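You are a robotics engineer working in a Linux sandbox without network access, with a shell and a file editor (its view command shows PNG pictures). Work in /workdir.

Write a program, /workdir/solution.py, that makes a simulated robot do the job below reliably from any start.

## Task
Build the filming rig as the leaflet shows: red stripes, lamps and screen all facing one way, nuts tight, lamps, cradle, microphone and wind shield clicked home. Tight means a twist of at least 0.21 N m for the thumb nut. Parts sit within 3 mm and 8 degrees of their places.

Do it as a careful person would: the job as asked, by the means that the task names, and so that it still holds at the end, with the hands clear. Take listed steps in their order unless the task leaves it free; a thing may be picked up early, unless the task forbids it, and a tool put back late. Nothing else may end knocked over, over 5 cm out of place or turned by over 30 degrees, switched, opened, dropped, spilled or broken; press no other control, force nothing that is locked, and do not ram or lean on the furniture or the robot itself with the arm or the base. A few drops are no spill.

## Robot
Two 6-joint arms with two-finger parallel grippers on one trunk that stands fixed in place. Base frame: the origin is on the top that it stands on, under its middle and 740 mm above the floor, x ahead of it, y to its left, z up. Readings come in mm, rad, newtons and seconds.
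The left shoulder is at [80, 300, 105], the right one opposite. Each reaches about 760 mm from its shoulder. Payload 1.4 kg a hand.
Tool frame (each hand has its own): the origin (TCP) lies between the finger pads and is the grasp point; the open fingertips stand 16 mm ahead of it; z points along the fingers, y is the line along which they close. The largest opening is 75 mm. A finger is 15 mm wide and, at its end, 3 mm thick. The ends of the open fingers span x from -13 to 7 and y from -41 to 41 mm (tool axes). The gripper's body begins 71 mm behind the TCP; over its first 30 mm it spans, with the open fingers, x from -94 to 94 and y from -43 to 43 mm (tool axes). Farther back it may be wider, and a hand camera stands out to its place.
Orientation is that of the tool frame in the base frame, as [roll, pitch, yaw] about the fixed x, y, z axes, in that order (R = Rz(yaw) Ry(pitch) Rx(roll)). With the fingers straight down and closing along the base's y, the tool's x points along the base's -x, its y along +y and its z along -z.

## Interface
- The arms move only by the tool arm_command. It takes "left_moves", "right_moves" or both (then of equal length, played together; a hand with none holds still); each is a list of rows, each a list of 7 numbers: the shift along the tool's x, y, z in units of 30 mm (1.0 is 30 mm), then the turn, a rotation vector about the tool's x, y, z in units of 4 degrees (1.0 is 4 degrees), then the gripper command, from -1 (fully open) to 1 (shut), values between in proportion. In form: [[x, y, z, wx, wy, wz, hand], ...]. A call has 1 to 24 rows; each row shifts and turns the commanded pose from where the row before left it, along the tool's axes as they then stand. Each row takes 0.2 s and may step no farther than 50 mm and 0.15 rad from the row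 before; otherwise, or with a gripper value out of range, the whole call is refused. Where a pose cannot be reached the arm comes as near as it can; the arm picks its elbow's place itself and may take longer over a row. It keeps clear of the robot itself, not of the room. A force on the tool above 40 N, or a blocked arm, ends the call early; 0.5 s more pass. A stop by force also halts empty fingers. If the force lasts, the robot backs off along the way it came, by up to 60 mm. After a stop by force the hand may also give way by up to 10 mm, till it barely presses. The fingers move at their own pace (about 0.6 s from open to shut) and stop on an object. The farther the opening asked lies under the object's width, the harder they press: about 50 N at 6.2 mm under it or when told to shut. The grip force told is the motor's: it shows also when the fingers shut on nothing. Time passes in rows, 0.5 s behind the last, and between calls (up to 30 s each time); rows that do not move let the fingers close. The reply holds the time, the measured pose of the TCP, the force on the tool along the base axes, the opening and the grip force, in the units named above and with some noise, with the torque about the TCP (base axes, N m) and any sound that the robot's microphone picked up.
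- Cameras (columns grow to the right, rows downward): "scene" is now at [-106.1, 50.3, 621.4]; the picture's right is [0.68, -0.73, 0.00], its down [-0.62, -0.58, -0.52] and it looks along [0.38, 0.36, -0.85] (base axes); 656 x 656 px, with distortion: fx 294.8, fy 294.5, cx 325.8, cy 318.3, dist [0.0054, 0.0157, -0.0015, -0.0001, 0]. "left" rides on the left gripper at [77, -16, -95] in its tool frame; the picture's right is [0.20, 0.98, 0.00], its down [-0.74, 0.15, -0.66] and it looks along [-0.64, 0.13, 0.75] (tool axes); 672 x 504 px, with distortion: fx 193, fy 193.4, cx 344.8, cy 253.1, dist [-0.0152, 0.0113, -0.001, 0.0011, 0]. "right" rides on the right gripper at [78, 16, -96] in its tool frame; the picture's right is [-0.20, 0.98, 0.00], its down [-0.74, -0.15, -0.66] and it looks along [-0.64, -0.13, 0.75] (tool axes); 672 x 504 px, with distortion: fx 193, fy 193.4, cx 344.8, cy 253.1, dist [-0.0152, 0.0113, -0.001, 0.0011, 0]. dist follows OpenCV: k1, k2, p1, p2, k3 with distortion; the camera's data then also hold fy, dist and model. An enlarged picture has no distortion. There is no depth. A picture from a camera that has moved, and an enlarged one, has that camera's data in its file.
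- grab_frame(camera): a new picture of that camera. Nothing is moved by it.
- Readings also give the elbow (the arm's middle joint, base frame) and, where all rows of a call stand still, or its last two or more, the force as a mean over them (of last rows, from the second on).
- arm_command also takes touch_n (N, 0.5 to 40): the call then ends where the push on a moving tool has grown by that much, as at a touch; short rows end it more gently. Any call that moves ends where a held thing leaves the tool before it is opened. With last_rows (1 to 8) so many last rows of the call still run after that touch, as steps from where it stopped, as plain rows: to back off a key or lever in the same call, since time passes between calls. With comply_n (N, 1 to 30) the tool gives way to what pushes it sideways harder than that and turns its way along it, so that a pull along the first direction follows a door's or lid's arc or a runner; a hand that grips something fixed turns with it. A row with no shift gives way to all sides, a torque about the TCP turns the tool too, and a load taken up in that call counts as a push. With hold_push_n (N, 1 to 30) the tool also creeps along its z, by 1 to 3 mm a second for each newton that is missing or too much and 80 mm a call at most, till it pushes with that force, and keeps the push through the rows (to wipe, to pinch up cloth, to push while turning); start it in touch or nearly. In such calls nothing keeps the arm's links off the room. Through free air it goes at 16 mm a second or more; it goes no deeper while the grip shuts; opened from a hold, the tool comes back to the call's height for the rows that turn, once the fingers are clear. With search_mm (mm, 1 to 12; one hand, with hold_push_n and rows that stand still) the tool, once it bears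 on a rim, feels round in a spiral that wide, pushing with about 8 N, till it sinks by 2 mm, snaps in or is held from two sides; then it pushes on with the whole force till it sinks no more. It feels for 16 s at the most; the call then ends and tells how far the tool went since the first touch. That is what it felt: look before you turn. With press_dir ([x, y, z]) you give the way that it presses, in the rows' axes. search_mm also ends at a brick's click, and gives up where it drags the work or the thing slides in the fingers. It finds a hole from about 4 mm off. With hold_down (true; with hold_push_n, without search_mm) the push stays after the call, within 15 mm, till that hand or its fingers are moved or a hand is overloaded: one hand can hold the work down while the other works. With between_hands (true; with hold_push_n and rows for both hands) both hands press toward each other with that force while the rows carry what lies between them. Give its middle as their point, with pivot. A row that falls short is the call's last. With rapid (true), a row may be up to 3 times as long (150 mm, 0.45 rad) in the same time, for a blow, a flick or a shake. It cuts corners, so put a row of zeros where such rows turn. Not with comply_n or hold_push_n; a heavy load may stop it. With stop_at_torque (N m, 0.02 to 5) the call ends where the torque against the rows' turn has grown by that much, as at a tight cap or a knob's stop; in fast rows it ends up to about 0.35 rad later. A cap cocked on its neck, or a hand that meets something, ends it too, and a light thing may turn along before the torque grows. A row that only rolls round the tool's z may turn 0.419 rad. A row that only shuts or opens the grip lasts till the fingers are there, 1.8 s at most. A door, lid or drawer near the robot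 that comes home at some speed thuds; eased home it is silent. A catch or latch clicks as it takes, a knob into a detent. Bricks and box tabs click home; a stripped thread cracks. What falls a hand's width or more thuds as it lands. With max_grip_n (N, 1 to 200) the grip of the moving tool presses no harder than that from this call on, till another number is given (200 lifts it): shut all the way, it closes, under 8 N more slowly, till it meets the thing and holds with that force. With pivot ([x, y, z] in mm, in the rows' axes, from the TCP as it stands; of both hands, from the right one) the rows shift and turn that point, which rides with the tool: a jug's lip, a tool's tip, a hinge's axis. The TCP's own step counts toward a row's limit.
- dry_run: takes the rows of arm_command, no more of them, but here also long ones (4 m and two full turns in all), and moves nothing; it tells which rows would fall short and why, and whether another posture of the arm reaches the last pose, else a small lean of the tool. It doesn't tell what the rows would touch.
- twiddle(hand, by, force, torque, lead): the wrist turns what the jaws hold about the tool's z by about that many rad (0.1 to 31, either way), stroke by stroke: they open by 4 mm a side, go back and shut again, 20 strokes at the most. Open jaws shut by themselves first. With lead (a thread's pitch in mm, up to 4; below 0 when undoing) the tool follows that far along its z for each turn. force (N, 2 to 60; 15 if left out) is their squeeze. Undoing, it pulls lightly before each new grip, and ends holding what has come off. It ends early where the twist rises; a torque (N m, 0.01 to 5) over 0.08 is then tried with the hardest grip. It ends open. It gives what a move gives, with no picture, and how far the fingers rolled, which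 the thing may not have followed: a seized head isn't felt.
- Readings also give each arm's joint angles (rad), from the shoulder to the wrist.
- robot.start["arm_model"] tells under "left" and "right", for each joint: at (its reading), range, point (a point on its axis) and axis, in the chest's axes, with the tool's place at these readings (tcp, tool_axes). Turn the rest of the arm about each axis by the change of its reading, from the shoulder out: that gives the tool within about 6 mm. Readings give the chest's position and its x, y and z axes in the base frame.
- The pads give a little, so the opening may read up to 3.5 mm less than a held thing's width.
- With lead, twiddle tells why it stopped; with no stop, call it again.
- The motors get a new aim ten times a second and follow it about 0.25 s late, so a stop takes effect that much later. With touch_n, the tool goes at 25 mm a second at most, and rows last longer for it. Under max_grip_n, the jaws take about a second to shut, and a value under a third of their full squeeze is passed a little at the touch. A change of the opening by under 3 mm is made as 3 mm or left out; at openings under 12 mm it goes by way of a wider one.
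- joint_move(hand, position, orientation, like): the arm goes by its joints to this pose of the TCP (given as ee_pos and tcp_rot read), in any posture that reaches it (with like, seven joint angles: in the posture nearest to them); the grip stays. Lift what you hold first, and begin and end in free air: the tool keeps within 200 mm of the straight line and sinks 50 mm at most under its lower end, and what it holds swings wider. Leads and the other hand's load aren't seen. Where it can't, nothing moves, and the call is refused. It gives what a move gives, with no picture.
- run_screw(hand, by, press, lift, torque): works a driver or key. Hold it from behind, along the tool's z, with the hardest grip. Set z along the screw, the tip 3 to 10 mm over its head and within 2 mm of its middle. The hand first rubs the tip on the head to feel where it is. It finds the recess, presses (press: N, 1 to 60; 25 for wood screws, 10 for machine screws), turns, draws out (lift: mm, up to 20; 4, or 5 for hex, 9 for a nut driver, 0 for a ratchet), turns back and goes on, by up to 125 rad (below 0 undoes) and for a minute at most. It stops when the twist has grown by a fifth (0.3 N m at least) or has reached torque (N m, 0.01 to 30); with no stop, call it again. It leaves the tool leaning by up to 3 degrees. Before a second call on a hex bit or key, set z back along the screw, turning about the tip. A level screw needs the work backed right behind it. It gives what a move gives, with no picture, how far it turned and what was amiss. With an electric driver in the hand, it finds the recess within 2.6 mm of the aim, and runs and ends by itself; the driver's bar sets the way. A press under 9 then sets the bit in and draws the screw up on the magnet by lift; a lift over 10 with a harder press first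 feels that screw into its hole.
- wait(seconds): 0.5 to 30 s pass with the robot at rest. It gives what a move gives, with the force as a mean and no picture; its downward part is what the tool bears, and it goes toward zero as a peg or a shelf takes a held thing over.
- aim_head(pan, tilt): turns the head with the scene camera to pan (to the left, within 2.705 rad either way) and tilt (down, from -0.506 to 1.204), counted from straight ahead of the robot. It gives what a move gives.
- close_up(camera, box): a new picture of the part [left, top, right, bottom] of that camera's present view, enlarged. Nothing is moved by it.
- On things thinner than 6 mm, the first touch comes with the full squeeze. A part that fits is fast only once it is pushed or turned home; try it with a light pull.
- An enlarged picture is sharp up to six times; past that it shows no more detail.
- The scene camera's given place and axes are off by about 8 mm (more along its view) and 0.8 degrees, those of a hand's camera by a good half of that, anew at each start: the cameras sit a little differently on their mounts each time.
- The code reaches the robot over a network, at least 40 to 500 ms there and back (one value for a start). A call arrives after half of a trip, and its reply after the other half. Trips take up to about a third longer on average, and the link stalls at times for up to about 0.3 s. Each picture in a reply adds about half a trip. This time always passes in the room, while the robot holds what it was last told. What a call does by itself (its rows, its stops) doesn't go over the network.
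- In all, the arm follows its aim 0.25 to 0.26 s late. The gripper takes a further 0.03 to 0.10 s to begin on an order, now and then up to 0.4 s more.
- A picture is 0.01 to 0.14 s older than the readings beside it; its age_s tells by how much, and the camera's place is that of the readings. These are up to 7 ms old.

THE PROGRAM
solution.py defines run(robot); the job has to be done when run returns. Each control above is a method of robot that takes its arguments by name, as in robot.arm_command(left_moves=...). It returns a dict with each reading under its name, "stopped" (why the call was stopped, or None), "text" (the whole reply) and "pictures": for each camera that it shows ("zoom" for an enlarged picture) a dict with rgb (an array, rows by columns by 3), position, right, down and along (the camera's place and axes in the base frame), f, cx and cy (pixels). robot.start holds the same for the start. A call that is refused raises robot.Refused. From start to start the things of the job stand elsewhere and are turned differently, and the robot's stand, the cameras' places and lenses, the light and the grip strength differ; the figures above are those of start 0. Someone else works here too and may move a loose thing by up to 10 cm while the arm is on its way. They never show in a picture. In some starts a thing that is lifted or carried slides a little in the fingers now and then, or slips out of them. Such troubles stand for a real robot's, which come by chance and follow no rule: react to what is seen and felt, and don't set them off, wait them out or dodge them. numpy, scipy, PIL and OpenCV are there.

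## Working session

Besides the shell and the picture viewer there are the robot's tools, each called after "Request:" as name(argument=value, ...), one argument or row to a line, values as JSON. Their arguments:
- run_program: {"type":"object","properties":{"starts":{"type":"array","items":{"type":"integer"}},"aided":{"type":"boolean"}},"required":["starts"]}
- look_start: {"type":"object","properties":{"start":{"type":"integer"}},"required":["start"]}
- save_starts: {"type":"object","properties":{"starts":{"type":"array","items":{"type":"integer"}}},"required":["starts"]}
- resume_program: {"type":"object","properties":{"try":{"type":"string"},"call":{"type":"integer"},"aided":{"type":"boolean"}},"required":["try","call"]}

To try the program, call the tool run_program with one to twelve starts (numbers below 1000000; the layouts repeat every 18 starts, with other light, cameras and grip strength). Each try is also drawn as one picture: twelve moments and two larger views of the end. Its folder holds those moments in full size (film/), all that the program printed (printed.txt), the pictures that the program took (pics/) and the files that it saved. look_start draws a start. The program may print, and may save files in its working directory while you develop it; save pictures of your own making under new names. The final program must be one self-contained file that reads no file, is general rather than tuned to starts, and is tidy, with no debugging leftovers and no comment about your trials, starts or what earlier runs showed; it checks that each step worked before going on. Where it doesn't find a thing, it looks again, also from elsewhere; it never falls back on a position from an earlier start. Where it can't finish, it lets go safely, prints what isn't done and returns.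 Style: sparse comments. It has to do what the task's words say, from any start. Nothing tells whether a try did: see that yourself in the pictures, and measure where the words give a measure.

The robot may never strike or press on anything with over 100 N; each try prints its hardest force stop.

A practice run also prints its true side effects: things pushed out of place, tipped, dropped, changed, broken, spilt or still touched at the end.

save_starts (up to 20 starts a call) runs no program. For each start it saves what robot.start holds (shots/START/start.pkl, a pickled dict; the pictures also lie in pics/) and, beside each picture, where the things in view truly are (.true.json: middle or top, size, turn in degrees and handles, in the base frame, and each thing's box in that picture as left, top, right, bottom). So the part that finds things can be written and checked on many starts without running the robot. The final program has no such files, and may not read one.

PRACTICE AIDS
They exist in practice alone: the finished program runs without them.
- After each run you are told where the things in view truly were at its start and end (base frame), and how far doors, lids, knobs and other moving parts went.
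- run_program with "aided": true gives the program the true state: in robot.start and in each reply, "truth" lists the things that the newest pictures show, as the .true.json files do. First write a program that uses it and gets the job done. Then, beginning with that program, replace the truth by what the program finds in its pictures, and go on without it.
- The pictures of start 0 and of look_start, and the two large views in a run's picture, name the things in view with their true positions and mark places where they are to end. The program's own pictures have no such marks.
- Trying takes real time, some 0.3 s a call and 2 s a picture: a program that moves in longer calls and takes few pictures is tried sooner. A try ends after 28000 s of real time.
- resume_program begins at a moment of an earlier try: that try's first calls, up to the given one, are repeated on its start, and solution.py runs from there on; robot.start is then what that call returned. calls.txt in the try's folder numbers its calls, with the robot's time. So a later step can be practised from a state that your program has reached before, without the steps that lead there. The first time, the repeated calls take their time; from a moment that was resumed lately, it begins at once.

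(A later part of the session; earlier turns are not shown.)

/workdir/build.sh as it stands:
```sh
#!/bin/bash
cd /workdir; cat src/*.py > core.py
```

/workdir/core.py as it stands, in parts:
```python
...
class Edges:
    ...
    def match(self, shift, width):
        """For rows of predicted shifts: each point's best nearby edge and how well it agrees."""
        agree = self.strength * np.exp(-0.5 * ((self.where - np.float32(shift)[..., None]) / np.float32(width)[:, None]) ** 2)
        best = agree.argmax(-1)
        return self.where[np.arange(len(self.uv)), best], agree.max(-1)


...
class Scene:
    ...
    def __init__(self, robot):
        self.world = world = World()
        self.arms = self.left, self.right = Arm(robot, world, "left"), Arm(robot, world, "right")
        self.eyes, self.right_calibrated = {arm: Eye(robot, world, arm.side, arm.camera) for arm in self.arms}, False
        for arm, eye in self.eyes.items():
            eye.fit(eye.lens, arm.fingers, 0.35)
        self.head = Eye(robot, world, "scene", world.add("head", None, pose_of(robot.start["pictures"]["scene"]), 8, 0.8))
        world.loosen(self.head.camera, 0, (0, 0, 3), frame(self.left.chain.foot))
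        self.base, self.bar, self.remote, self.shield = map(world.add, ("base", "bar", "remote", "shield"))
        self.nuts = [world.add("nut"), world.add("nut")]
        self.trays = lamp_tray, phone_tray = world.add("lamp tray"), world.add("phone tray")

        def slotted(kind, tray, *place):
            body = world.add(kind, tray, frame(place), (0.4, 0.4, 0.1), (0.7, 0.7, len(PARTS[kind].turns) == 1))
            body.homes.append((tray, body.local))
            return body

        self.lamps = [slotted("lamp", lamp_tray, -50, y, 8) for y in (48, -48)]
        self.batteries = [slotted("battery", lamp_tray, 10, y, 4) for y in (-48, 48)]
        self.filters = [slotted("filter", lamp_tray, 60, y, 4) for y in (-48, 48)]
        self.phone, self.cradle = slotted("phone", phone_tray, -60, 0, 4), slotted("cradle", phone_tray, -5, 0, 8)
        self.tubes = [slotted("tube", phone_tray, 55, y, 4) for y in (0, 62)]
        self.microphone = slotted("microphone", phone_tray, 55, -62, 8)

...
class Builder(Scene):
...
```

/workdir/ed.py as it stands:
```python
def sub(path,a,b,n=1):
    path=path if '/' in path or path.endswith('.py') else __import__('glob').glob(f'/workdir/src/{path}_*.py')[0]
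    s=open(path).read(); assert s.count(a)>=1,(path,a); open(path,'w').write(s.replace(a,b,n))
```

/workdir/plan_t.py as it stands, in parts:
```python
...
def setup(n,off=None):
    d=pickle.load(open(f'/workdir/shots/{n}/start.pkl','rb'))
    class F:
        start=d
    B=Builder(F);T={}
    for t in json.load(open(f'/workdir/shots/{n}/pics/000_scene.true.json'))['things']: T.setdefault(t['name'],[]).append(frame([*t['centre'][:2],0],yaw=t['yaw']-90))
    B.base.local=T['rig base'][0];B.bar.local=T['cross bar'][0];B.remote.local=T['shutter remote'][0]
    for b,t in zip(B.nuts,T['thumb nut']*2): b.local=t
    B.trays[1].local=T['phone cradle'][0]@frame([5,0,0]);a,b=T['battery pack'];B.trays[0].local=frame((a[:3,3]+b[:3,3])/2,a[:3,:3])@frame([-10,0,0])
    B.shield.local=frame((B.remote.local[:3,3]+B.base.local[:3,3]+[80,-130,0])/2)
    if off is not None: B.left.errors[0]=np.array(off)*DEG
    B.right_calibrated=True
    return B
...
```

```bash
cd /workdir; cat src/66_scan.py; python3 - <<'E'
import re,ast
s=open('core.py').read(); t=ast.parse(s)
names=[n.name for n in ast.walk(t) if isinstance(n,(ast.FunctionDef,ast.ClassDef))]+[x.id for n in t.body if isinstance(n,ast.Assign) for tg in n.targets for x in ast.walk(tg) if isinstance(x,ast.Name)]
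print('unused:',[n for n in set(names) if len(re.findall(r'\b'+n+r'\b',s))<2])
attrs={n.attr for n in ast.walk(t) if isinstance(n,ast.Attribute) and isinstance(n.ctx,ast.Store)}
print('attrs only stored:',[a for a in attrs if not any(isinstance(n,ast.Attribute) and n.attr==a and isinstance(n.ctx,ast.Load) for n in ast.walk(t))])
E
timeout 500 python3 plan_t.py 0:0 2:0 4:11 7:12 2>&1 | grep -c FAIL
```

```text
def resting_poses(body):
    """The ways a part can lie or stand on a level top, with its middle over the origin."""
    hulls = [ConvexHull(corners) for _, corners in body.shape.solids]
    centre = np.average([(hull.min_bound + hull.max_bound) / 2 for hull in hulls], 0, [hull.volume for hull in hulls])
    faces, poses = ConvexHull(body.shape.corners).equations, []
    for face in faces:
        down, height = face[:3], -face @ np.r_[centre, 1]
        stable = (faces @ np.r_[centre + (height - 0.01) * down, 1]).max() < 0
        alike = [abs(T[2, 2] + down[2]) if len(PARTS[body.kind].turns) > 1 else norm(T[2, :3] + down) for T in poses]
        if stable and min(alike, default=1) > 0.2:
            R = Rotation.align_vectors([-EZ], [down])[0].as_matrix()
            poses.append(frame(np.r_[-(R @ body.shape.middle)[:2], -face[3]], R))
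    return poses


def way_down(arm, body, grasp, spot, slack=0):
    """The cost of the best way to lay a held part at a spot, low or else upright, and the part's pose there."""
    rests = [frame(yaw=yaw) @ rest for rest in resting_poses(body) for yaw in ANY_TURN]
    costs = [apply(rest, body.shape.middle)[2] / 2 + 24 * (body.top < 45) * (1 - rest[2, 2]) for rest in rests]
    grasps = [Grasp(rest @ grasp.pose, grasp.width, cost) for rest, cost in zip(rests, costs)]
    cost, k = Holds(arm, body, grasps, spot, 20, slack).best(range(len(grasps)))
    return cost, spot @ rests[k]


def pulled(image, by):
    """Each pixel takes the value that lies some way from it."""
    return cv2.warpAffine(image, np.c_[np.eye(2), -by], image.shape[1::-1], borderMode=cv2.BORDER_REPLICATE)


class Scan:
    """Tries many poses of a fallen part against one picture, whose edges are smeared over some mm."""

    def __init__(self, eye, view, body, place, smear):
        self.view, self.body, self.smear = view, Body(body.kind, None), smear
        known = [b for b in eye.world.known() if b is not eye.camera]
        tops = [b for b in known if b.parent is None and b.kind in ("base", "bar", "lamp tray", "phone tray")]
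        self.ground = np.zeros(np.int32(np.ptp(TABLE, axis=0) / CELL)[::-1], np.float32)
        for b in tops:
            corners = apply(b.pose, b.shape.solids[0][1])
            cv2.fillConvexPoly(self.ground, cv2.convexHull(np.int32((corners[:, :2] - TABLE[0]) / CELL)), corners[:, 2].max())
        self.skin = np.vstack([body.shape.corners, body.shape.skin[::len(body.shape.skin) // 40]])
        reach = smear * view.f[0] / view.project(place)[1]
        disc = cv2.getStructuringElement(cv2.MORPH_ELLIPSE, (2 * int(0.6 * reach) + 1,) * 2)
        free = cv2.erode(eye.uncovered(view, [b for b in known if b not in tops]), disc)
        step = max(0.8, reach / 5)
        image = cv2.GaussianBlur(view.rgb, (0, 0), 0.6 * step + 0.2)
        self.paints = np.unique(np.vstack([body.shape.samples(np.full(3, far)) for far in (500, -500)])[:, 12])
        matches = [np.float32(paint_match(image, PAINTS[int(paint)])) for paint in self.paints]
        ways = step * np.array([(np.cos(a), np.sin(a)) for a in np.arange(16) * np.pi / 8])
        changes = [norm(pulled(image, way) - pulled(image, -way), axis=2) for way in ways[:8]]
        self.maps = np.zeros((len(matches), 16, *free.shape), np.float32)
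        for k, way in enumerate(ways):
            change = changes[k % 8]
            crest = (change > 2.2 * changes[(k + 4) % 8]) & (change >= np.maximum(pulled(change, way), pulled(change, -way)))
            contrast = (change / (image.mean(2) + 0.12)) ** 2
            strength = crest * free * contrast / (contrast + 0.1 ** 2)
            for maps, match in zip(self.maps, matches):
                near = cv2.dilate(strength * np.maximum(pulled(match, 2 * way), pulled(match, 3 * way)), disc)
                maps[k] = cv2.GaussianBlur(near, (0, 0), 0.4 * reach) - np.where(free, 0.35, 0.1)

    def best_shift(self, pose, span):
        """The best score and pose among level shifts of a pose, each set down on what lies under it."""
        steps = self.smear * np.arange(-(span // self.smear), span // self.smear + 1)
        shifts = np.array(spots(steps, steps, 0.0))
        points = apply(pose, self.skin) + shifts[:, None]
        under = cv2.remap(self.ground, np.float32((points[..., :2] - TABLE[0]) / CELL), None, cv2.INTER_NEAREST)
        shifts[:, 2] = (under - points[..., 2]).max(1)
        self.body.local = shifted(pose, shifts[len(shifts) // 2])
        e = Edges(self.view, [self.body], [self.body], 70)
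        if len(e.uv) < 12:
            return -1, pose
        uv = self.view.project(e.points + (shifts - shifts[len(shifts) // 2])[:, None])[0]
        col, row = np.rint(uv.clip(0, self.view.size - 1)).astype(int).T
        way = np.rint(np.arctan2(*e.normal.T[::-1]) * 8 / np.pi).astype(int) % 16
        scores = self.maps[np.searchsorted(self.paints, e.paint), way, row.T, col.T] @ np.bincount(e.edge)[e.edge] ** -0.5
        return scores.max(), shifted(pose, shifts[scores.argmax()])

    def lying(self, places, span):
        """The part's resting poses in all turns, each at its best shift from each place."""
        found = []
        for rest in resting_poses(self.body):
            radius = norm(apply(rest, self.skin)[:, :2], axis=1).max()
            upright = len(PARTS[self.body.kind].turns) > 1 and abs(rest[2, 2]) > 0.99
            for yaw in np.linspace(0, 360, 1 if upright else int(2.2 * radius / self.smear) + 6, endpoint=False):
                found += [self.best_shift(frame(place, yaw=yaw) @ rest, span) for place in places]
        return found

    def leaning(self, found):
        """Adds the best of some poses, leaned at random, since a part may lie against something."""
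        rng, middle = np.random.default_rng(0), self.body.shape.middle
        radii = norm(np.cross(np.eye(3), np.ptp(self.skin, axis=0) / 2), axis=1)
        for spread in (12, 8, 5, 3):
            for pose in self.apart(found, 15, 7):
                turns = rng.normal(size=(12, 3)) * spread / radii
                found += [self.best_shift(pose @ twisted(frame(), np.r_[0, 0, 0, turn], middle), 8) for turn in turns]
        return found

    def apart(self, found, count, distance, points=None):
        """The best poses that differ from each other by some distance of these points."""
        points, poses = self.skin if points is None else points, []
        for _, pose in sorted(found, key=lambda item: -item[0]):
            if len(poses) < count and all(norm(apply(pose - other, points), axis=-1).mean() > distance for other in poses):
                poses.append(pose)
        return poses
unused: []
attrs only stored: ['trays']
0
```

```bash
cd /workdir; python3 - <<'E'
from ed import sub
sub('68','self.trays = lamp_tray, phone_tray =','lamp_tray, phone_tray =')
s=open('src/20_shape.py').read()
if not s.startswith('\n'): open('src/20_shape.py','w').write('\n\n'+s)
s=open('plan_t.py').read().replace("B=Builder(F);T={}","B=Builder(F);T={};B.trays=B.lamps[0].parent,B.phone.parent"); open('plan_t.py','w').write(s)
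E
./build.sh; python3 - <<'E'
import re
L=open('core.py').read().split('\n')
for i,l in enumerate(L):
    if re.match(r'(def|class) ',l) and not L[i-1].startswith('@') and (L[i-1] or L[i-2]): print('blank lines',i+1,l)
    if re.match(r'[A-Z_, ]+ = ',l) and L[i-1].startswith(' ') and not L[i-1].strip().endswith((']','}',')')) : print('const',i+1,l[:40])
E
grep -n "^def ramp" -B4 core.py | head; python3 plan_t.py 0:0 | grep -c FAIL; cp core.py old/core_036.py; cp core.py solution.py
```

```text
const 57     R = rot(twist[3:])
const 68     R = T[:3, :3]
blank lines 379 def ramp(x, lo, hi):
const 427             K = np.array([[self.f[0], 0,
const 474             T = inv(other.pose)
const 540     JOINTS = [0, 1, 3, 4, 5, 6]
const 564             T = T @ turn
const 585             J = np.concatenate([np.cross
const 650     DRIFT = np.array([0.15, 0.15, 0.15, 
const 753         G = np.zeros((6, len(self.cov)))
const 833                 H = (J.T * w[:, None]) @
const 888     STIFFNESS = np.array([80.0, 80, 80, 
const 1081         T = self.chain.forward(np.linspa
const 1087         T = self.tool_at(q)
const 1247             R = rot(EZ * yaw * DEG)[:2, 
const 1532         T = inv(given.pose) @ taken.pose
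const 1575             R = Rotation.align_vectors([
const 1971         T = inv(self.pose) @ self.body.p
const 1975         T = inv(self.pose) @ self.body.p
375-    **{f"{hand} finger {k}": finger_shape(k, mirror) for hand, mirror in (("left", 1), ("right", -1)) for k in (-1, 1)},
376-    "tool": Shape(pitch=9).box((-94, 7), both(46), (-104, -71)).cylinder(34, (-190, -104), at=(-44, 0)),
377-    **dict.fromkeys(("camera", "head"), Shape(pitch=5).box(both(14), both(14), (-22, 4))),
378-}
379:def ramp(x, lo, hi):
0
```

```bash
cd /workdir; python3 - <<'E'
s=open('src/30_vision.py').read()
open('src/30_vision.py','w').write('\n\n'+s)
E
./build.sh; python3 -c "import core"; cp core.py old/core_036.py; cp core.py solution.py
```

```text
(no output)
```

Request:
run_program(
  starts=[2002,2003,2004,2005,2006,2007,2008,2009,2010,2011,2012,2013],
)

```text
start 2002: the program ran to its end; ended at 1650 s after 994 calls; force stops 0; side effects: none; picture: runs/036_start2002/film.png
truly, at the start (base frame, mm): rig base middle [240.0, 350.0, 61.0], turned 90.0 degrees; cross bar middle [363.0, 356.0, 7.0], turned 93.0 degrees; spacer tube middle [238.0, 681.0, 44.0], turned 92.0 degrees; battery pack middle [205.0, -23.0, 31.0], turned 90.0 degrees; warm filter middle [255.0, -23.0, 35.0], turned 90.0 degrees; spacer tube middle [235.0, 743.0, 44.0], turned 92.0 degrees; battery pack middle [205.0, 73.0, 31.0], turned 90.0 degrees; warm filter middle [255.0, 73.0, 35.0], turned 90.0 degrees; smartphone middle [123.0, 677.0, 40.0], turned 92.0 degrees; shutter remote middle [437.0, 62.0, 9.0], turned 70.0 degrees; thumb nut middle [345.0, 557.0, 8.0], turned 108.0 degrees; video lamp middle [141.0, -22.0, 44.0], turned 90.0 degrees; thumb nut middle [363.0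, 637.0, 8.0], turned 112.0 degrees; video lamp middle [141.0, 74.0, 44.0], turned 90.0 degrees; phone cradle middle [178.0, 679.0, 45.0], turned 92.0 degrees; stick microphone middle [240.0, 619.0, 49.0], turned 92.0 degrees
truly, at the end (base frame, mm): rig base middle [240.0, 350.0, 61.0], turned 90.0 degrees; cross bar middle [200.0, 350.0, 99.0], turned 90.0 degrees; spacer tube middle [199.0, 275.0, 52.0], turned 60.0 degrees; battery pack middle [184.0, 485.0, 155.0], turned 90.0 degrees; warm filter middle [213.0, 485.0, 151.0], turned 90.0 degrees; battery pack middle [184.0, 214.0, 155.0], turned 91.0 degrees; warm filter middle [213.0, 215.0, 151.0], turned 91.0 degrees; smartphone middle [200.0, 349.0, 170.0], turned 90.0 degrees; shutter remote middle [270.0, 394.0, 21.0], turned 90.0 degrees; thumb nut middle [200.0, 425.0, 113.0], turned 72.0 degrees; video lamp middle [196.0, 215.0, 130.0], turned 90.0 degrees; thumb nut middle [200.0, 275.0, 113.0], turned 12.0 degrees; video lamp middle [196.0, 485.0, 130.0], turned 90.0 degrees; phone cradle middle [200.0, 350.0, 131.0], turned 90.0 degrees; stick microphone middle [270.0, 300.0, 55.0], turned 0.0 degrees; wind shield middle [270.0, 300.0, 91.0], turned 105.0 degrees

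start 2003: the program ran to its end; ended at 1483 s after 964 calls; force stops 0; side effects: none; picture: runs/036_start2003/film.png
truly, at the start (base frame, mm): rig base middle [240.0, 400.0, 61.0], turned 90.0 degrees; cross bar middle [385.0, 423.0, 7.0], turned 82.0 degrees; spacer tube middle [236.0, 683.0, 44.0], turned 94.0 degrees; battery pack middle [245.0, 75.0, 31.0], turned 103.0 degrees; warm filter middle [294.0, 86.0, 35.0], turned 103.0 degrees; spacer tube middle [232.0, 745.0, 44.0], turned 94.0 degrees; battery pack middle [223.0, 169.0, 31.0], turned 103.0 degrees; warm filter middle [272.0, 180.0, 35.0], turned 103.0 degrees; smartphone middle [121.0, 676.0, 40.0], turned 94.0 degrees; shutter remote middle [385.0, 83.0, 9.0], turned 114.0 degrees; thumb nut middle [303.0, 653.0, 8.0], turned 94.0 degrees; video lamp middle [183.0, 61.0, 44.0], turned 103.0 degrees; thumb nut middle [374.0, 720.0, 8.0], turned 113.0 degrees; video lamp middle [161.0, 154.0, 44.0], turned 103.0 degrees; phone cradle middle [176.0, 679.0, 45.0], turned 94.0 degrees; stick microphone middle [240.0, 621.0, 49.0], turned 94.0 degrees
truly, at the end (base frame, mm): rig base middle [240.0, 400.0, 61.0], turned 90.0 degrees; cross bar middle [200.0, 400.0, 99.0], turned 90.0 degrees; spacer tube middle [200.0, 325.0, 52.0], turned 75.0 degrees; battery pack middle [183.0, 535.0, 155.0], turned 90.0 degrees; warm filter middle [212.0, 535.0, 151.0], turned 90.0 degrees; spacer tube middle [200.0, 474.0, 52.0], turned 75.0 degrees; battery pack middle [183.0, 264.0, 155.0], turned 89.0 degrees; warm filter middle [212.0, 265.0, 151.0], turned 90.0 degrees; smartphone middle [200.0, 400.0, 170.0], turned 90.0 degrees; shutter remote middle [271.0, 444.0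, 21.0], turned 90.0 degrees; thumb nut middle [200.0, 475.0, 113.0], turned 75.0 degrees; video lamp middle [196.0, 265.0, 130.0], turned 90.0 degrees; thumb nut middle [200.0, 325.0, 113.0], turned 41.0 degrees; video lamp middle [196.0, 535.0, 130.0], turned 90.0 degrees; phone cradle middle [200.0, 400.0, 131.0], turned 90.0 degrees; wind shield middle [270.0, 350.0, 91.0], turned 118.0 degrees

start 2004: the program ran to its end; ended at 1565 s after 987 calls; force stops 0; side effects: none; picture: runs/036_start2004/film.png
truly, at the start (base frame, mm): rig base middle [240.0, 400.0, 61.0], turned 90.0 degrees; cross bar middle [402.0, 387.0, 7.0], turned 80.0 degrees; spacer tube middle [277.0, 708.0, 44.0], turned 79.0 degrees; battery pack middle [240.0, 14.0, 31.0], turned 111.0 degrees; warm filter middle [287.0, 32.0, 35.0], turned 111.0 degrees; spacer tube middle [289.0, 769.0, 44.0], turned 79.0 degrees; battery pack middle [206.0, 103.0, 31.0], turned 111.0 degrees; warm filter middle [252.0, 121.0, 35.0], turned 111.0 degrees; smartphone middle [164.0, 731.0, 40.0], turned 79.0 degrees; shutter remote middle [450.0, 165.0, 9.0], turned 90.0 degrees; thumb nut middle [424.0, 593.0, 8.0], turned 121.0 degrees; video lamp middle [180.0, -9.0, 44.0], turned 111.0 degrees; thumb nut middle [368.0, 629.0, 8.0], turned 67.0 degrees; video lamp middle [146.0, 81.0, 44.0], turned 111.0 degrees; phone cradle middle [218.0, 720.0, 45.0], turned 79.0 degrees; stick microphone middle [265.0, 647.0, 49.0], turned 79.0 degrees
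truly, at the end (base frame, mm): rig base middle [240.0, 400.0, 61.0], turned 90.0 degrees; cross bar middle [199.0, 400.0, 99.0], turned 90.0 degrees; spacer tube middle [199.0, 324.0, 52.0], turned 60.0 degrees; battery pack middle [183.0, 535.0, 155.0], turned 90.0 degrees; warm filter middle [212.0, 534.0, 151.0], turned 89.0 degrees; spacer tube middle [200.0, 476.0, 52.0], turned 60.0 degrees; battery pack middle [183.0, 265.0, 155.0], turned 90.0 degrees; warm filter middle [212.0, 265.0, 151.0], turned 90.0 degrees; smartphone middle [200.0, 399.0, 170.0], turned 90.0 degrees; thumb nut middle [200.0, 475.0, 113.0], turned 100.0 degrees; video lamp middle [196.0, 265.0, 130.0], turned 90.0 degrees; thumb nut middle [200.0, 325.0, 113.0], turned 11.0 degrees; video lamp middle [196.0, 535.0, 130.0], turned 90.0 degrees; phone cradle middle [199.0, 400.0, 131.0], turned 90.0 degrees; wind shield middle [270.0, 350.0, 91.0], turned 150.0 degrees; lamp holder middle [213.0, 55.0, 10.0], turned 111.0 degrees
Trouble with the phone: it is not in its place.

start 2005: the program ran to its end; ended at 1655 s after 1040 calls; force stops 0; side effects: none; picture: runs/036_start2005/film.png
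truly, at the start (base frame, mm): rig base middle [240.0, 300.0, 61.0], turned 90.0 degrees; cross bar middle [413.0, 324.0, 7.0], turned 78.0 degrees; spacer tube middle [270.0, 573.0, 44.0], turned 98.0 degrees; battery pack middle [235.0, -97.0, 31.0], turned 81.0 degrees; warm filter middle [285.0, -105.0, 35.0], turned 81.0 degrees; spacer tube middle [261.0, 635.0, 44.0], turned 98.0 degrees; battery pack middle [250.0, -2.0, 31.0], turned 81.0 degrees; warm filter middle [300.0, -10.0, 35.0], turned 81.0 degrees; smartphone middle [156.0, 556.0, 40.0], turned 98.0 degrees; shutter remote middle [392.0, -2.0, 9.0], turned 100.0 degrees; thumb nut middle [366.0, 522.0, 8.0], turned 80.0 degrees; video lamp middle [172.0, -87.0, 44.0], turned 81.0 degrees; thumb nut middle [436.0, 553.0, 8.0], turned 62.0 degrees; video lamp middle [187.0, 8.0, 44.0], turned 81.0 degrees; phone cradle middle [210.0, 564.0, 45.0], turned 98.0 degrees; stick microphone middle [279.0, 512.0, 49.0], turned 98.0 degrees
truly, at the end (base frame, mm): rig base middle [240.0, 300.0, 61.0], turned 90.0 degrees; cross bar middle [200.0, 299.0, 99.0], turned 90.0 degrees; spacer tube middle [200.0, 225.0, 52.0], turned 45.0 degrees; battery pack middle [183.0, 434.0, 155.0], turned 90.0 degrees; warm filter middle [212.0, 434.0, 151.0], turned 90.0 degrees; spacer tube middle [201.0, 376.0, 52.0], turned 90.0 degrees; battery pack middle [184.0, 165.0, 155.0], turned 90.0 degrees; warm filter middle [213.0, 165.0, 151.0], turned 90.0 degrees; smartphone middle [200.0, 298.0, 170.0], turned 90.0 degrees; shutter remote middle [269.0, 344.0, 21.0], turned 90.0 degrees; thumb nut middle [200.0, 225.0, 113.0], turned -21.0 degrees; video lamp middle [197.0, 164.0, 130.0], turned 90.0 degrees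; thumb nut middle [200.0, 375.0, 113.0], turned 12.0 degrees; video lamp middle [196.0, 434.0, 130.0], turned 90.0 degrees; phone cradle middle [200.0, 299.0, 131.0], turned 90.0 degrees; stick microphone middle [270.0, 250.0, 55.0], turned 60.0 degrees

start 2006: the program ran to its end; ended at 1635 s after 1014 calls; force stops 0; side effects: none; picture: runs/036_start2006/film.png
truly, at the start (base frame, mm): rig base middle [240.0, 400.0, 61.0], turned 90.0 degrees; cross bar middle [425.0, 402.0, 7.0], turned 85.0 degrees; spacer tube middle [271.0, 707.0, 44.0], turned 77.0 degrees; battery pack middle [233.0, 59.0, 31.0], turned 119.0 degrees; warm filter middle [277.0, 83.0, 35.0], turned 119.0 degrees; spacer tube middle [285.0, 767.0, 44.0], turned 77.0 degrees; battery pack middle [186.0, 142.0, 31.0], turned 119.0 degrees; warm filter middle [230.0, 167.0, 35.0], turned 119.0 degrees; smartphone middle [159.0, 733.0, 40.0], turned 77.0 degrees; shutter remote middle [369.0, 94.0, 9.0], turned 122.0 degrees; thumb nut middle [272.0, 570.0, 8.0], turned 99.0 degrees; video lamp middle [177.0, 27.0, 44.0], turned 119.0 degrees; thumb nut middle [405.0, 716.0, 8.0], turned 60.0 degrees; video lamp middle [130.0, 111.0, 44.0], turned 119.0 degrees; phone cradle middle [212.0, 720.0, 45.0], turned 77.0 degrees; stick microphone middle [257.0, 646.0, 49.0], turned 77.0 degrees
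truly, at the end (base frame, mm): rig base middle [240.0, 400.0, 61.0], turned 90.0 degrees; cross bar middle [200.0, 400.0, 99.0], turned 90.0 degrees; spacer tube middle [200.0, 324.0, 52.0], turned 60.0 degrees; battery pack middle [183.0, 535.0, 155.0], turned 90.0 degrees; warm filter middle [212.0, 535.0, 151.0], turned 90.0 degrees; spacer tube middle [200.0, 475.0, 52.0], turned 75.0 degrees; battery pack middle [184.0, 264.0, 155.0], turned 90.0 degrees; warm filter middle [214.0, 264.0, 151.0], turned 91.0 degrees; smartphone middle [200.0, 400.0, 170.0], turned 90.0 degrees; shutter remote middle [270.0, 444.0, 21.0], turned 90.0 degrees; thumb nut middle [200.0, 325.0, 113.0], turned 13.0 degrees; video lamp middle [197.0, 265.0, 130.0], turned 91.0 degrees; thumb nut middle [200.0, 475.0, 113.0], turned 38.0 degrees; video lamp middle [196.0, 535.0, 130.0], turned 90.0 degrees; phone cradle middle [200.0, 400.0, 131.0], turned 90.0 degrees; wind shield middle [270.0, 350.0, 91.0], turned 121.0 degrees
Trouble with the bar: it has slipped out.

start 2007: the program ran to its end; ended at 1655 s after 1045 calls; force stops 0; side effects: none; picture: runs/036_start2007/film.png
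truly, at the start (base frame, mm): rig base middle [240.0, 300.0, 61.0], turned 90.0 degrees; cross bar middle [409.0, 306.0, 7.0], turned 102.0 degrees; spacer tube middle [278.0, 599.0, 44.0], turned 73.0 degrees; battery pack middle [247.0, -28.0, 31.0], turned 101.0 degrees; warm filter middle [297.0, -19.0, 35.0], turned 101.0 degrees; spacer tube middle [296.0, 659.0, 44.0], turned 73.0 degrees; battery pack middle [230.0, 67.0, 31.0], turned 101.0 degrees; warm filter middle [279.0, 76.0, 35.0], turned 101.0 degrees; smartphone middle [168.0, 633.0, 40.0], turned 73.0 degrees; shutter remote middle [436.0, 58.0, 9.0], turned 126.0 degrees; thumb nut middle [445.0, 505.0, 8.0], turned 117.0 degrees; video lamp middle [185.0, -40.0, 44.0], turned 101.0 degrees; thumb nut middle [385.0, 555.0, 8.0], turned 125.0 degrees; video lamp middle [167.0, 55.0, 44.0], turned 101.0 degrees; phone cradle middle [221.0, 617.0, 45.0], turned 73.0 degrees; stick microphone middle [261.0, 540.0, 49.0], turned 73.0 degrees
truly, at the end (base frame, mm): rig base middle [240.0, 300.0, 61.0], turned 90.0 degrees; cross bar middle [200.0, 300.0, 99.0], turned 90.0 degrees; spacer tube middle [199.0, 225.0, 52.0], turned 30.0 degrees; battery pack middle [183.0, 435.0, 155.0], turned 90.0 degrees; warm filter middle [213.0, 435.0, 151.0], turned 90.0 degrees; spacer tube middle [200.0, 375.0, 52.0], turned 75.0 degrees; battery pack middle [182.0, 165.0, 155.0], turned 90.0 degrees; warm filter middle [212.0, 166.0, 151.0], turned 90.0 degrees; smartphone middle [199.0, 301.0, 170.0], turned 89.0 degrees; shutter remote middle [271.0, 344.0, 21.0], turned 90.0 degrees; thumb nut middle [200.0, 375.0, 113.0], turned 97.0 degrees; video lamp middle [195.0, 165.0, 130.0], turned 90.0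 degrees; thumb nut middle [200.0, 225.0, 113.0], turned 38.0 degrees; video lamp middle [196.0, 435.0, 130.0], turned 90.0 degrees; phone cradle middle [200.0, 300.0, 131.0], turned 90.0 degrees; stick microphone middle [270.0, 250.0, 55.0], turned -15.0 degrees

start 2008: the program ran to its end; ended at 1801 s after 1068 calls; force stops 0; side effects: none; picture: runs/036_start2008/film.png
truly, at the start (base frame, mm): rig base middle [240.0, 300.0, 61.0], turned 90.0 degrees; cross bar middle [373.0, 284.0, 7.0], turned 96.0 degrees; spacer tube middle [239.0, 589.0, 44.0], turned 88.0 degrees; battery pack middle [200.0, -81.0, 31.0], turned 107.0 degrees; warm filter middle [248.0, -67.0, 35.0], turned 107.0 degrees; spacer tube middle [241.0, 651.0, 44.0], turned 88.0 degrees; battery pack middle [172.0, 11.0, 31.0], turned 107.0 degrees; warm filter middle [220.0, 25.0, 35.0], turned 107.0 degrees; smartphone middle [124.0, 594.0, 40.0], turned 88.0 degrees; shutter remote middle [333.0, -42.0, 9.0], turned 68.0 degrees; thumb nut middle [312.0, 574.0, 8.0], turned 62.0 degrees; video lamp middle [139.0, -99.0, 44.0], turned 107.0 degrees; thumb nut middle [389.0, 558.0, 8.0], turned 81.0 degrees; video lamp middle [111.0, -7.0, 44.0], turned 107.0 degrees; phone cradle middle [179.0, 591.0, 45.0], turned 88.0 degrees; stick microphone middle [236.0, 527.0, 49.0], turned 88.0 degrees
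truly, at the end (base frame, mm): rig base middle [240.0, 300.0, 61.0], turned 90.0 degrees; cross bar middle [200.0, 299.0, 99.0], turned 90.0 degrees; spacer tube middle [200.0, 224.0, 52.0], turned 30.0 degrees; battery pack middle [183.0, 434.0, 155.0], turned 90.0 degrees; warm filter middle [212.0, 435.0, 151.0], turned 90.0 degrees; spacer tube middle [200.0, 375.0, 52.0], turned 90.0 degrees; battery pack middle [184.0, 164.0, 155.0], turned 91.0 degrees; warm filter middle [213.0, 164.0, 151.0], turned 91.0 degrees; smartphone middle [200.0, 299.0, 170.0], turned 90.0 degrees; shutter remote middle [271.0, 344.0, 21.0], turned 90.0 degrees; thumb nut middle [200.0, 375.0, 113.0], turned 9.0 degrees; video lamp middle [197.0, 164.0, 130.0], turned 91.0 degrees; thumb nut middle [200.0, 225.0, 113.0], turned 13.0 degrees; video lamp middle [195.0, 434.0, 130.0], turned 90.0 degrees; phone cradle middle [200.0, 299.0, 131.0], turned 90.0 degrees; stick microphone middle [270.0, 250.0, 55.0], turned -15.0 degrees

start 2009: the program ran to its end; ended at 1477 s after 979 calls; force stops 0; side effects: none; picture: runs/036_start2009/film.png
truly, at the start (base frame, mm): rig base middle [240.0, 400.0, 61.0], turned 90.0 degrees; cross bar middle [396.0, 402.0, 7.0], turned 104.0 degrees; spacer tube middle [254.0, 692.0, 44.0], turned 82.0 degrees; battery pack middle [172.0, 58.0, 31.0], turned 62.0 degrees; warm filter middle [216.0, 34.0, 35.0], turned 62.0 degrees; spacer tube middle [263.0, 753.0, 44.0], turned 82.0 degrees; battery pack middle [218.0, 142.0, 31.0], turned 62.0 degrees; warm filter middle [261.0, 119.0, 35.0], turned 62.0 degrees; smartphone middle [141.0, 708.0, 40.0], turned 82.0 degrees; shutter remote middle [433.0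, 179.0, 9.0], turned 90.0 degrees; thumb nut middle [446.0, 601.0, 8.0], turned 71.0 degrees; video lamp middle [116.0, 88.0, 44.0], turned 62.0 degrees; thumb nut middle [342.0, 639.0, 8.0], turned 54.0 degrees; video lamp middle [161.0, 173.0, 44.0], turned 62.0 degrees; phone cradle middle [195.0, 700.0, 45.0], turned 82.0 degrees; stick microphone middle [246.0, 630.0, 49.0], turned 82.0 degrees
truly, at the end (base frame, mm): rig base middle [240.0, 400.0, 61.0], turned 90.0 degrees; cross bar middle [200.0, 399.0, 99.0], turned 90.0 degrees; spacer tube middle [200.0, 324.0, 52.0], turned 60.0 degrees; battery pack middle [184.0, 534.0, 155.0], turned 90.0 degrees; warm filter middle [213.0, 534.0, 151.0], turned 90.0 degrees; spacer tube middle [200.0, 476.0, 52.0], turned 60.0 degrees; battery pack middle [184.0, 264.0, 155.0], turned 90.0 degrees; warm filter middle [213.0, 264.0, 151.0], turned 90.0 degrees; smartphone middle [201.0, 399.0, 170.0], turned 91.0 degrees; shutter remote middle [270.0, 445.0, 21.0], turned 90.0 degrees; thumb nut middle [200.0, 475.0, 113.0], turned 73.0 degrees; video lamp middle [196.0, 264.0, 130.0], turned 90.0 degrees; thumb nut middle [200.0, 325.0, 113.0], turned 9.0 degrees; video lamp middle [197.0, 534.0, 130.0], turned 90.0 degrees; phone cradle middle [200.0, 399.0, 131.0], turned 90.0 degrees; wind shield middle [270.0, 350.0, 91.0], turned 121.0 degrees

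start 2010: the program ran to its end; ended at 1546 s after 1036 calls; force stops 0; side effects: none; picture: runs/036_start2010/film.png
truly, at the start (base frame, mm): rig base middle [240.0, 300.0, 61.0], turned 90.0 degrees; cross bar middle [406.0, 294.0, 7.0], turned 94.0 degrees; spacer tube middle [285.0, 589.0, 44.0], turned 98.0 degrees; battery pack middle [177.0, -83.0, 31.0], turned 78.0 degrees; warm filter middle [226.0, -93.0, 35.0], turned 78.0 degrees; spacer tube middle [277.0, 651.0, 44.0], turned 98.0 degrees; battery pack middle [197.0, 11.0, 31.0], turned 78.0 degrees; warm filter middle [246.0, 1.0, 35.0], turned 78.0 degrees; smartphone middle [172.0, 573.0, 40.0], turned 98.0 degrees; shutter remote middle [364.0, -41.0, 9.0], turned 124.0 degrees; thumb nut middle [393.0, 507.0, 8.0], turned 71.0 degrees; video lamp middle [115.0, -70.0, 44.0], turned 78.0 degrees; thumb nut middle [457.0, 577.0, 8.0], turned 96.0 degrees; video lamp middle [134.0, 24.0, 44.0], turned 78.0 degrees; phone cradle middle [226.0, 581.0, 45.0], turned 98.0 degrees; stick microphone middle [294.0, 528.0, 49.0], turned 98.0 degrees
truly, at the end (base frame, mm): rig base middle [240.0, 300.0, 61.0], turned 90.0 degrees; cross bar middle [200.0, 301.0, 99.0], turned 90.0 degrees; spacer tube middle [200.0, 225.0, 52.0], turned 45.0 degrees; battery pack middle [183.0, 436.0, 155.0], turned 90.0 degrees; warm filter middle [212.0, 436.0, 151.0], turned 90.0 degrees; spacer tube middle [200.0, 376.0, 52.0], turned 90.0 degrees; battery pack middle [183.0, 166.0, 155.0], turned 90.0 degrees; warm filter middle [212.0, 166.0, 151.0], turned 90.0 degrees; smartphone middle [200.0, 301.0, 170.0], turned 90.0 degrees; shutter remote middle [270.0, 344.0, 21.0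], turned 90.0 degrees; thumb nut middle [200.0, 225.0, 113.0], turned -19.0 degrees; video lamp middle [196.0, 166.0, 130.0], turned 90.0 degrees; thumb nut middle [200.0, 375.0, 113.0], turned 46.0 degrees; video lamp middle [196.0, 436.0, 130.0], turned 90.0 degrees; phone cradle middle [200.0, 301.0, 131.0], turned 90.0 degrees; stick microphone middle [270.0, 250.0, 55.0], turned 60.0 degrees

start 2011: the program ran to its end; ended at 1404 s after 963 calls; force stops 0; side effects: none; picture: runs/036_start2011/film.png
truly, at the start (base frame, mm): rig base middle [240.0, 350.0, 61.0], turned 90.0 degrees; cross bar middle [379.0, 334.0, 7.0], turned 85.0 degrees; spacer tube middle [255.0, 648.0, 44.0], turned 82.0 degrees; battery pack middle [200.0, -14.0, 31.0], turned 91.0 degrees; warm filter middle [250.0, -13.0, 35.0], turned 91.0 degrees; spacer tube middle [264.0, 709.0, 44.0], turned 82.0 degrees; battery pack middle [198.0, 82.0, 31.0], turned 91.0 degrees; warm filter middle [247.0, 83.0, 35.0], turned 91.0 degrees; smartphone middle [142.0, 664.0, 40.0], turned 82.0 degrees; shutter remote middle [411.0, 26.0, 9.0], turned 73.0 degrees; thumb nut middle [355.0, 567.0, 8.0], turned 105.0 degrees; video lamp middle [136.0, -15.0, 44.0], turned 91.0 degrees; thumb nut middle [394.0, 670.0, 8.0], turned 80.0 degrees; video lamp middle [134.0, 81.0, 44.0], turned 91.0 degrees; phone cradle middle [196.0, 656.0, 45.0], turned 82.0 degrees; stick microphone middle [247.0, 587.0, 49.0], turned 82.0 degrees
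truly, at the end (base frame, mm): rig base middle [240.0, 350.0, 61.0], turned 90.0 degrees; cross bar middle [200.0, 350.0, 99.0], turned 90.0 degrees; spacer tube middle [199.0, 275.0, 52.0], turned 45.0 degrees; battery pack middle [184.0, 484.0, 155.0], turned 89.0 degrees; warm filter middle [213.0, 484.0, 151.0], turned 90.0 degrees; battery pack middle [183.0, 214.0, 155.0], turned 90.0 degrees; warm filter middle [212.0, 215.0, 151.0], turned 90.0 degrees; smartphone middle [200.0, 349.0, 170.0], turned 89.0 degrees; shutter remote middle [270.0, 395.0, 21.0], turned 90.0 degrees; thumb nut middle [200.0, 275.0, 113.0], turned 42.0 degrees; video lamp middle [196.0, 214.0, 130.0], turned 90.0 degrees; thumb nut middle [200.0, 425.0, 113.0], turned 40.0 degrees; video lamp middle [197.0, 485.0, 130.0], turned 89.0 degrees; phone cradle middle [200.0, 350.0, 131.0], turned 90.0 degrees; stick microphone middle [270.0, 300.0, 55.0], turned 0.0 degrees; wind shield middle [270.0, 300.0, 91.0], turned 45.0 degrees

start 2012: the program ran to its end; ended at 1631 s after 1047 calls; force stops 0; side effects: none; picture: runs/036_start2012/film.png
truly, at the start (base frame, mm): rig base middle [240.0, 300.0, 61.0], turned 90.0 degrees; cross bar middle [409.0, 283.0, 7.0], turned 103.0 degrees; spacer tube middle [284.0, 589.0, 44.0], turned 88.0 degrees; battery pack middle [198.0, -70.0, 31.0], turned 65.0 degrees; warm filter middle [243.0, -91.0, 35.0], turned 65.0 degrees; spacer tube middle [286.0, 651.0, 44.0], turned 88.0 degrees; battery pack middle [238.0, 17.0, 31.0], turned 65.0 degrees; warm filter middle [283.0, -4.0, 35.0], turned 65.0 degrees; smartphone middle [169.0, 593.0, 40.0], turned 88.0 degrees; shutter remote middle [432.0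, -12.0, 9.0], turned 73.0 degrees; thumb nut middle [431.0, 478.0, 8.0], turned 116.0 degrees; video lamp middle [140.0, -44.0, 44.0], turned 65.0 degrees; thumb nut middle [357.0, 583.0, 8.0], turned 100.0 degrees; video lamp middle [180.0, 44.0, 44.0], turned 65.0 degrees; phone cradle middle [224.0, 591.0, 45.0], turned 88.0 degrees; stick microphone middle [282.0, 527.0, 49.0], turned 88.0 degrees
truly, at the end (base frame, mm): rig base middle [240.0, 300.0, 61.0], turned 90.0 degrees; cross bar middle [200.0, 300.0, 99.0], turned 90.0 degrees; spacer tube middle [201.0, 225.0, 52.0], turned 30.0 degrees; battery pack middle [183.0, 436.0, 155.0], turned 90.0 degrees; warm filter middle [212.0, 435.0, 151.0], turned 90.0 degrees; spacer tube middle [200.0, 375.0, 52.0], turned 90.0 degrees; battery pack middle [183.0, 165.0, 155.0], turned 90.0 degrees; warm filter middle [213.0, 166.0, 151.0], turned 90.0 degrees; smartphone middle [200.0, 300.0, 170.0], turned 91.0 degrees; shutter remote middle [269.0, 345.0, 21.0], turned 90.0 degrees; thumb nut middle [200.0, 225.0, 113.0], turned 12.0 degrees; video lamp middle [196.0, 165.0, 130.0], turned 90.0 degrees; thumb nut middle [200.0, 375.0, 113.0], turned 41.0 degrees; video lamp middle [196.0, 435.0, 130.0], turned 90.0 degrees; phone cradle middle [200.0, 300.0, 131.0], turned 90.0 degrees; stick microphone middle [270.0, 250.0, 55.0], turned 60.0 degrees
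Trouble with the cradle: it has slipped out.

start 2013: the program ran to its end; ended at 1889 s after 1070 calls; force stops 0; side effects: none; picture: runs/036_start2013/film.png
truly, at the start (base frame, mm): rig base middle [240.0, 300.0, 61.0], turned 90.0 degrees; cross bar middle [418.0, 280.0, 7.0], turned 81.0 degrees; spacer tube middle [270.0, 571.0, 44.0], turned 93.0 degrees; battery pack middle [173.0, -55.0, 31.0], turned 72.0 degrees; warm filter middle [220.0, -71.0, 35.0], turned 72.0 degrees; spacer tube middle [267.0, 633.0, 44.0], turned 93.0 degrees; battery pack middle [203.0, 36.0, 31.0], turned 72.0 degrees; warm filter middle [251.0, 20.0, 35.0], turned 72.0 degrees; smartphone middle [155.0, 565.0, 40.0], turned 93.0 degrees; shutter remote middle [352.0, -18.0, 9.0], turned 61.0 degrees; thumb nut middle [367.0, 479.0, 8.0], turned 88.0 degrees; video lamp middle [112.0, -35.0, 44.0], turned 72.0 degrees; thumb nut middle [415.0, 503.0, 8.0], turned 95.0 degrees; video lamp middle [142.0, 56.0, 44.0], turned 72.0 degrees; phone cradle middle [210.0, 568.0, 45.0], turned 93.0 degrees; stick microphone middle [273.0, 509.0, 49.0], turned 93.0 degrees
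truly, at the end (base frame, mm): rig base middle [240.0, 300.0, 61.0], turned 90.0 degrees; cross bar middle [200.0, 300.0, 99.0], turned 90.0 degrees; spacer tube middle [200.0, 224.0, 52.0], turned 45.0 degrees; battery pack middle [183.0, 435.0, 155.0], turned 90.0 degrees; warm filter middle [212.0, 436.0, 151.0], turned 90.0 degrees; spacer tube middle [200.0, 375.0, 52.0], turned 90.0 degrees; battery pack middle [184.0, 165.0, 155.0], turned 91.0 degrees; warm filter middle [213.0, 165.0, 151.0], turned 90.0 degrees; smartphone middle [200.0, 299.0, 170.0], turned 90.0 degrees; shutter remote middle [270.0, 344.0, 21.0], turned 90.0 degrees; thumb nut middle [200.0, 225.0, 113.0], turned -19.0 degrees; video lamp middle [197.0, 165.0, 130.0], turned 90.0 degrees; thumb nut middle [200.0, 375.0, 113.0], turned 42.0 degrees; video lamp middle [196.0, 435.0, 130.0], turned 90.0 degrees; phone cradle middle [200.0, 300.0, 131.0], turned 90.0 degrees; stick microphone middle [270.0, 250.0, 55.0], turned 60.0 degrees
```

```bash
cd /workdir && cmp solution.py old/core_036.py && echo same && wc -l solution.py && ls runs | tail -30
```

```text
same
2422 solution.py
030_start1002
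030_start1003
030_start1004
030_start1005
030_start1006
030_start1007
030_start1008
030_start1009
030_start1010
030_start1011
031_start1001
031_start1002
031_start1004
031_start1007
032_start1007
033_start1007
034_start1001
035_start1007
036_start2002
036_start2003
036_start2004
036_start2005
036_start2006
036_start2007
036_start2008
036_start2009
036_start2010
036_start2011
036_start2012
036_start2013
```

```bash
cd /workdir && for d in runs/036_*; do echo "== $d"; ls $d; cat $d/printed.txt | head -20; done 2>/dev/null | head -150
```

```text
== runs/036_start2002
calls.txt
film
film.png
pics
printed.txt
solution.py
== runs/036_start2003
calls.txt
film
film.png
pics
printed.txt
solution.py
== runs/036_start2004
calls.txt
film
film.png
pics
printed.txt
solution.py
Trouble with the phone: it is not in its place.
== runs/036_start2005
calls.txt
film
film.png
pics
printed.txt
solution.py
== runs/036_start2006
calls.txt
film
film.png
pics
printed.txt
solution.py
Trouble with the bar: it has slipped out.
== runs/036_start2007
calls.txt
film
film.png
pics
printed.txt
solution.py
== runs/036_start2008
calls.txt
film
film.png
pics
printed.txt
solution.py
== runs/036_start2009
calls.txt
film
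film.png
pics
printed.txt
solution.py
== runs/036_start2010
calls.txt
film
film.png
pics
printed.txt
solution.py
== runs/036_start2011
calls.txt
film
film.png
pics
printed.txt
solution.py
== runs/036_start2012
calls.txt
film
film.png
pics
printed.txt
solution.py
Trouble with the cradle: it has slipped out.
== runs/036_start2013
calls.txt
film
film.png
pics
printed.txt
solution.py
```

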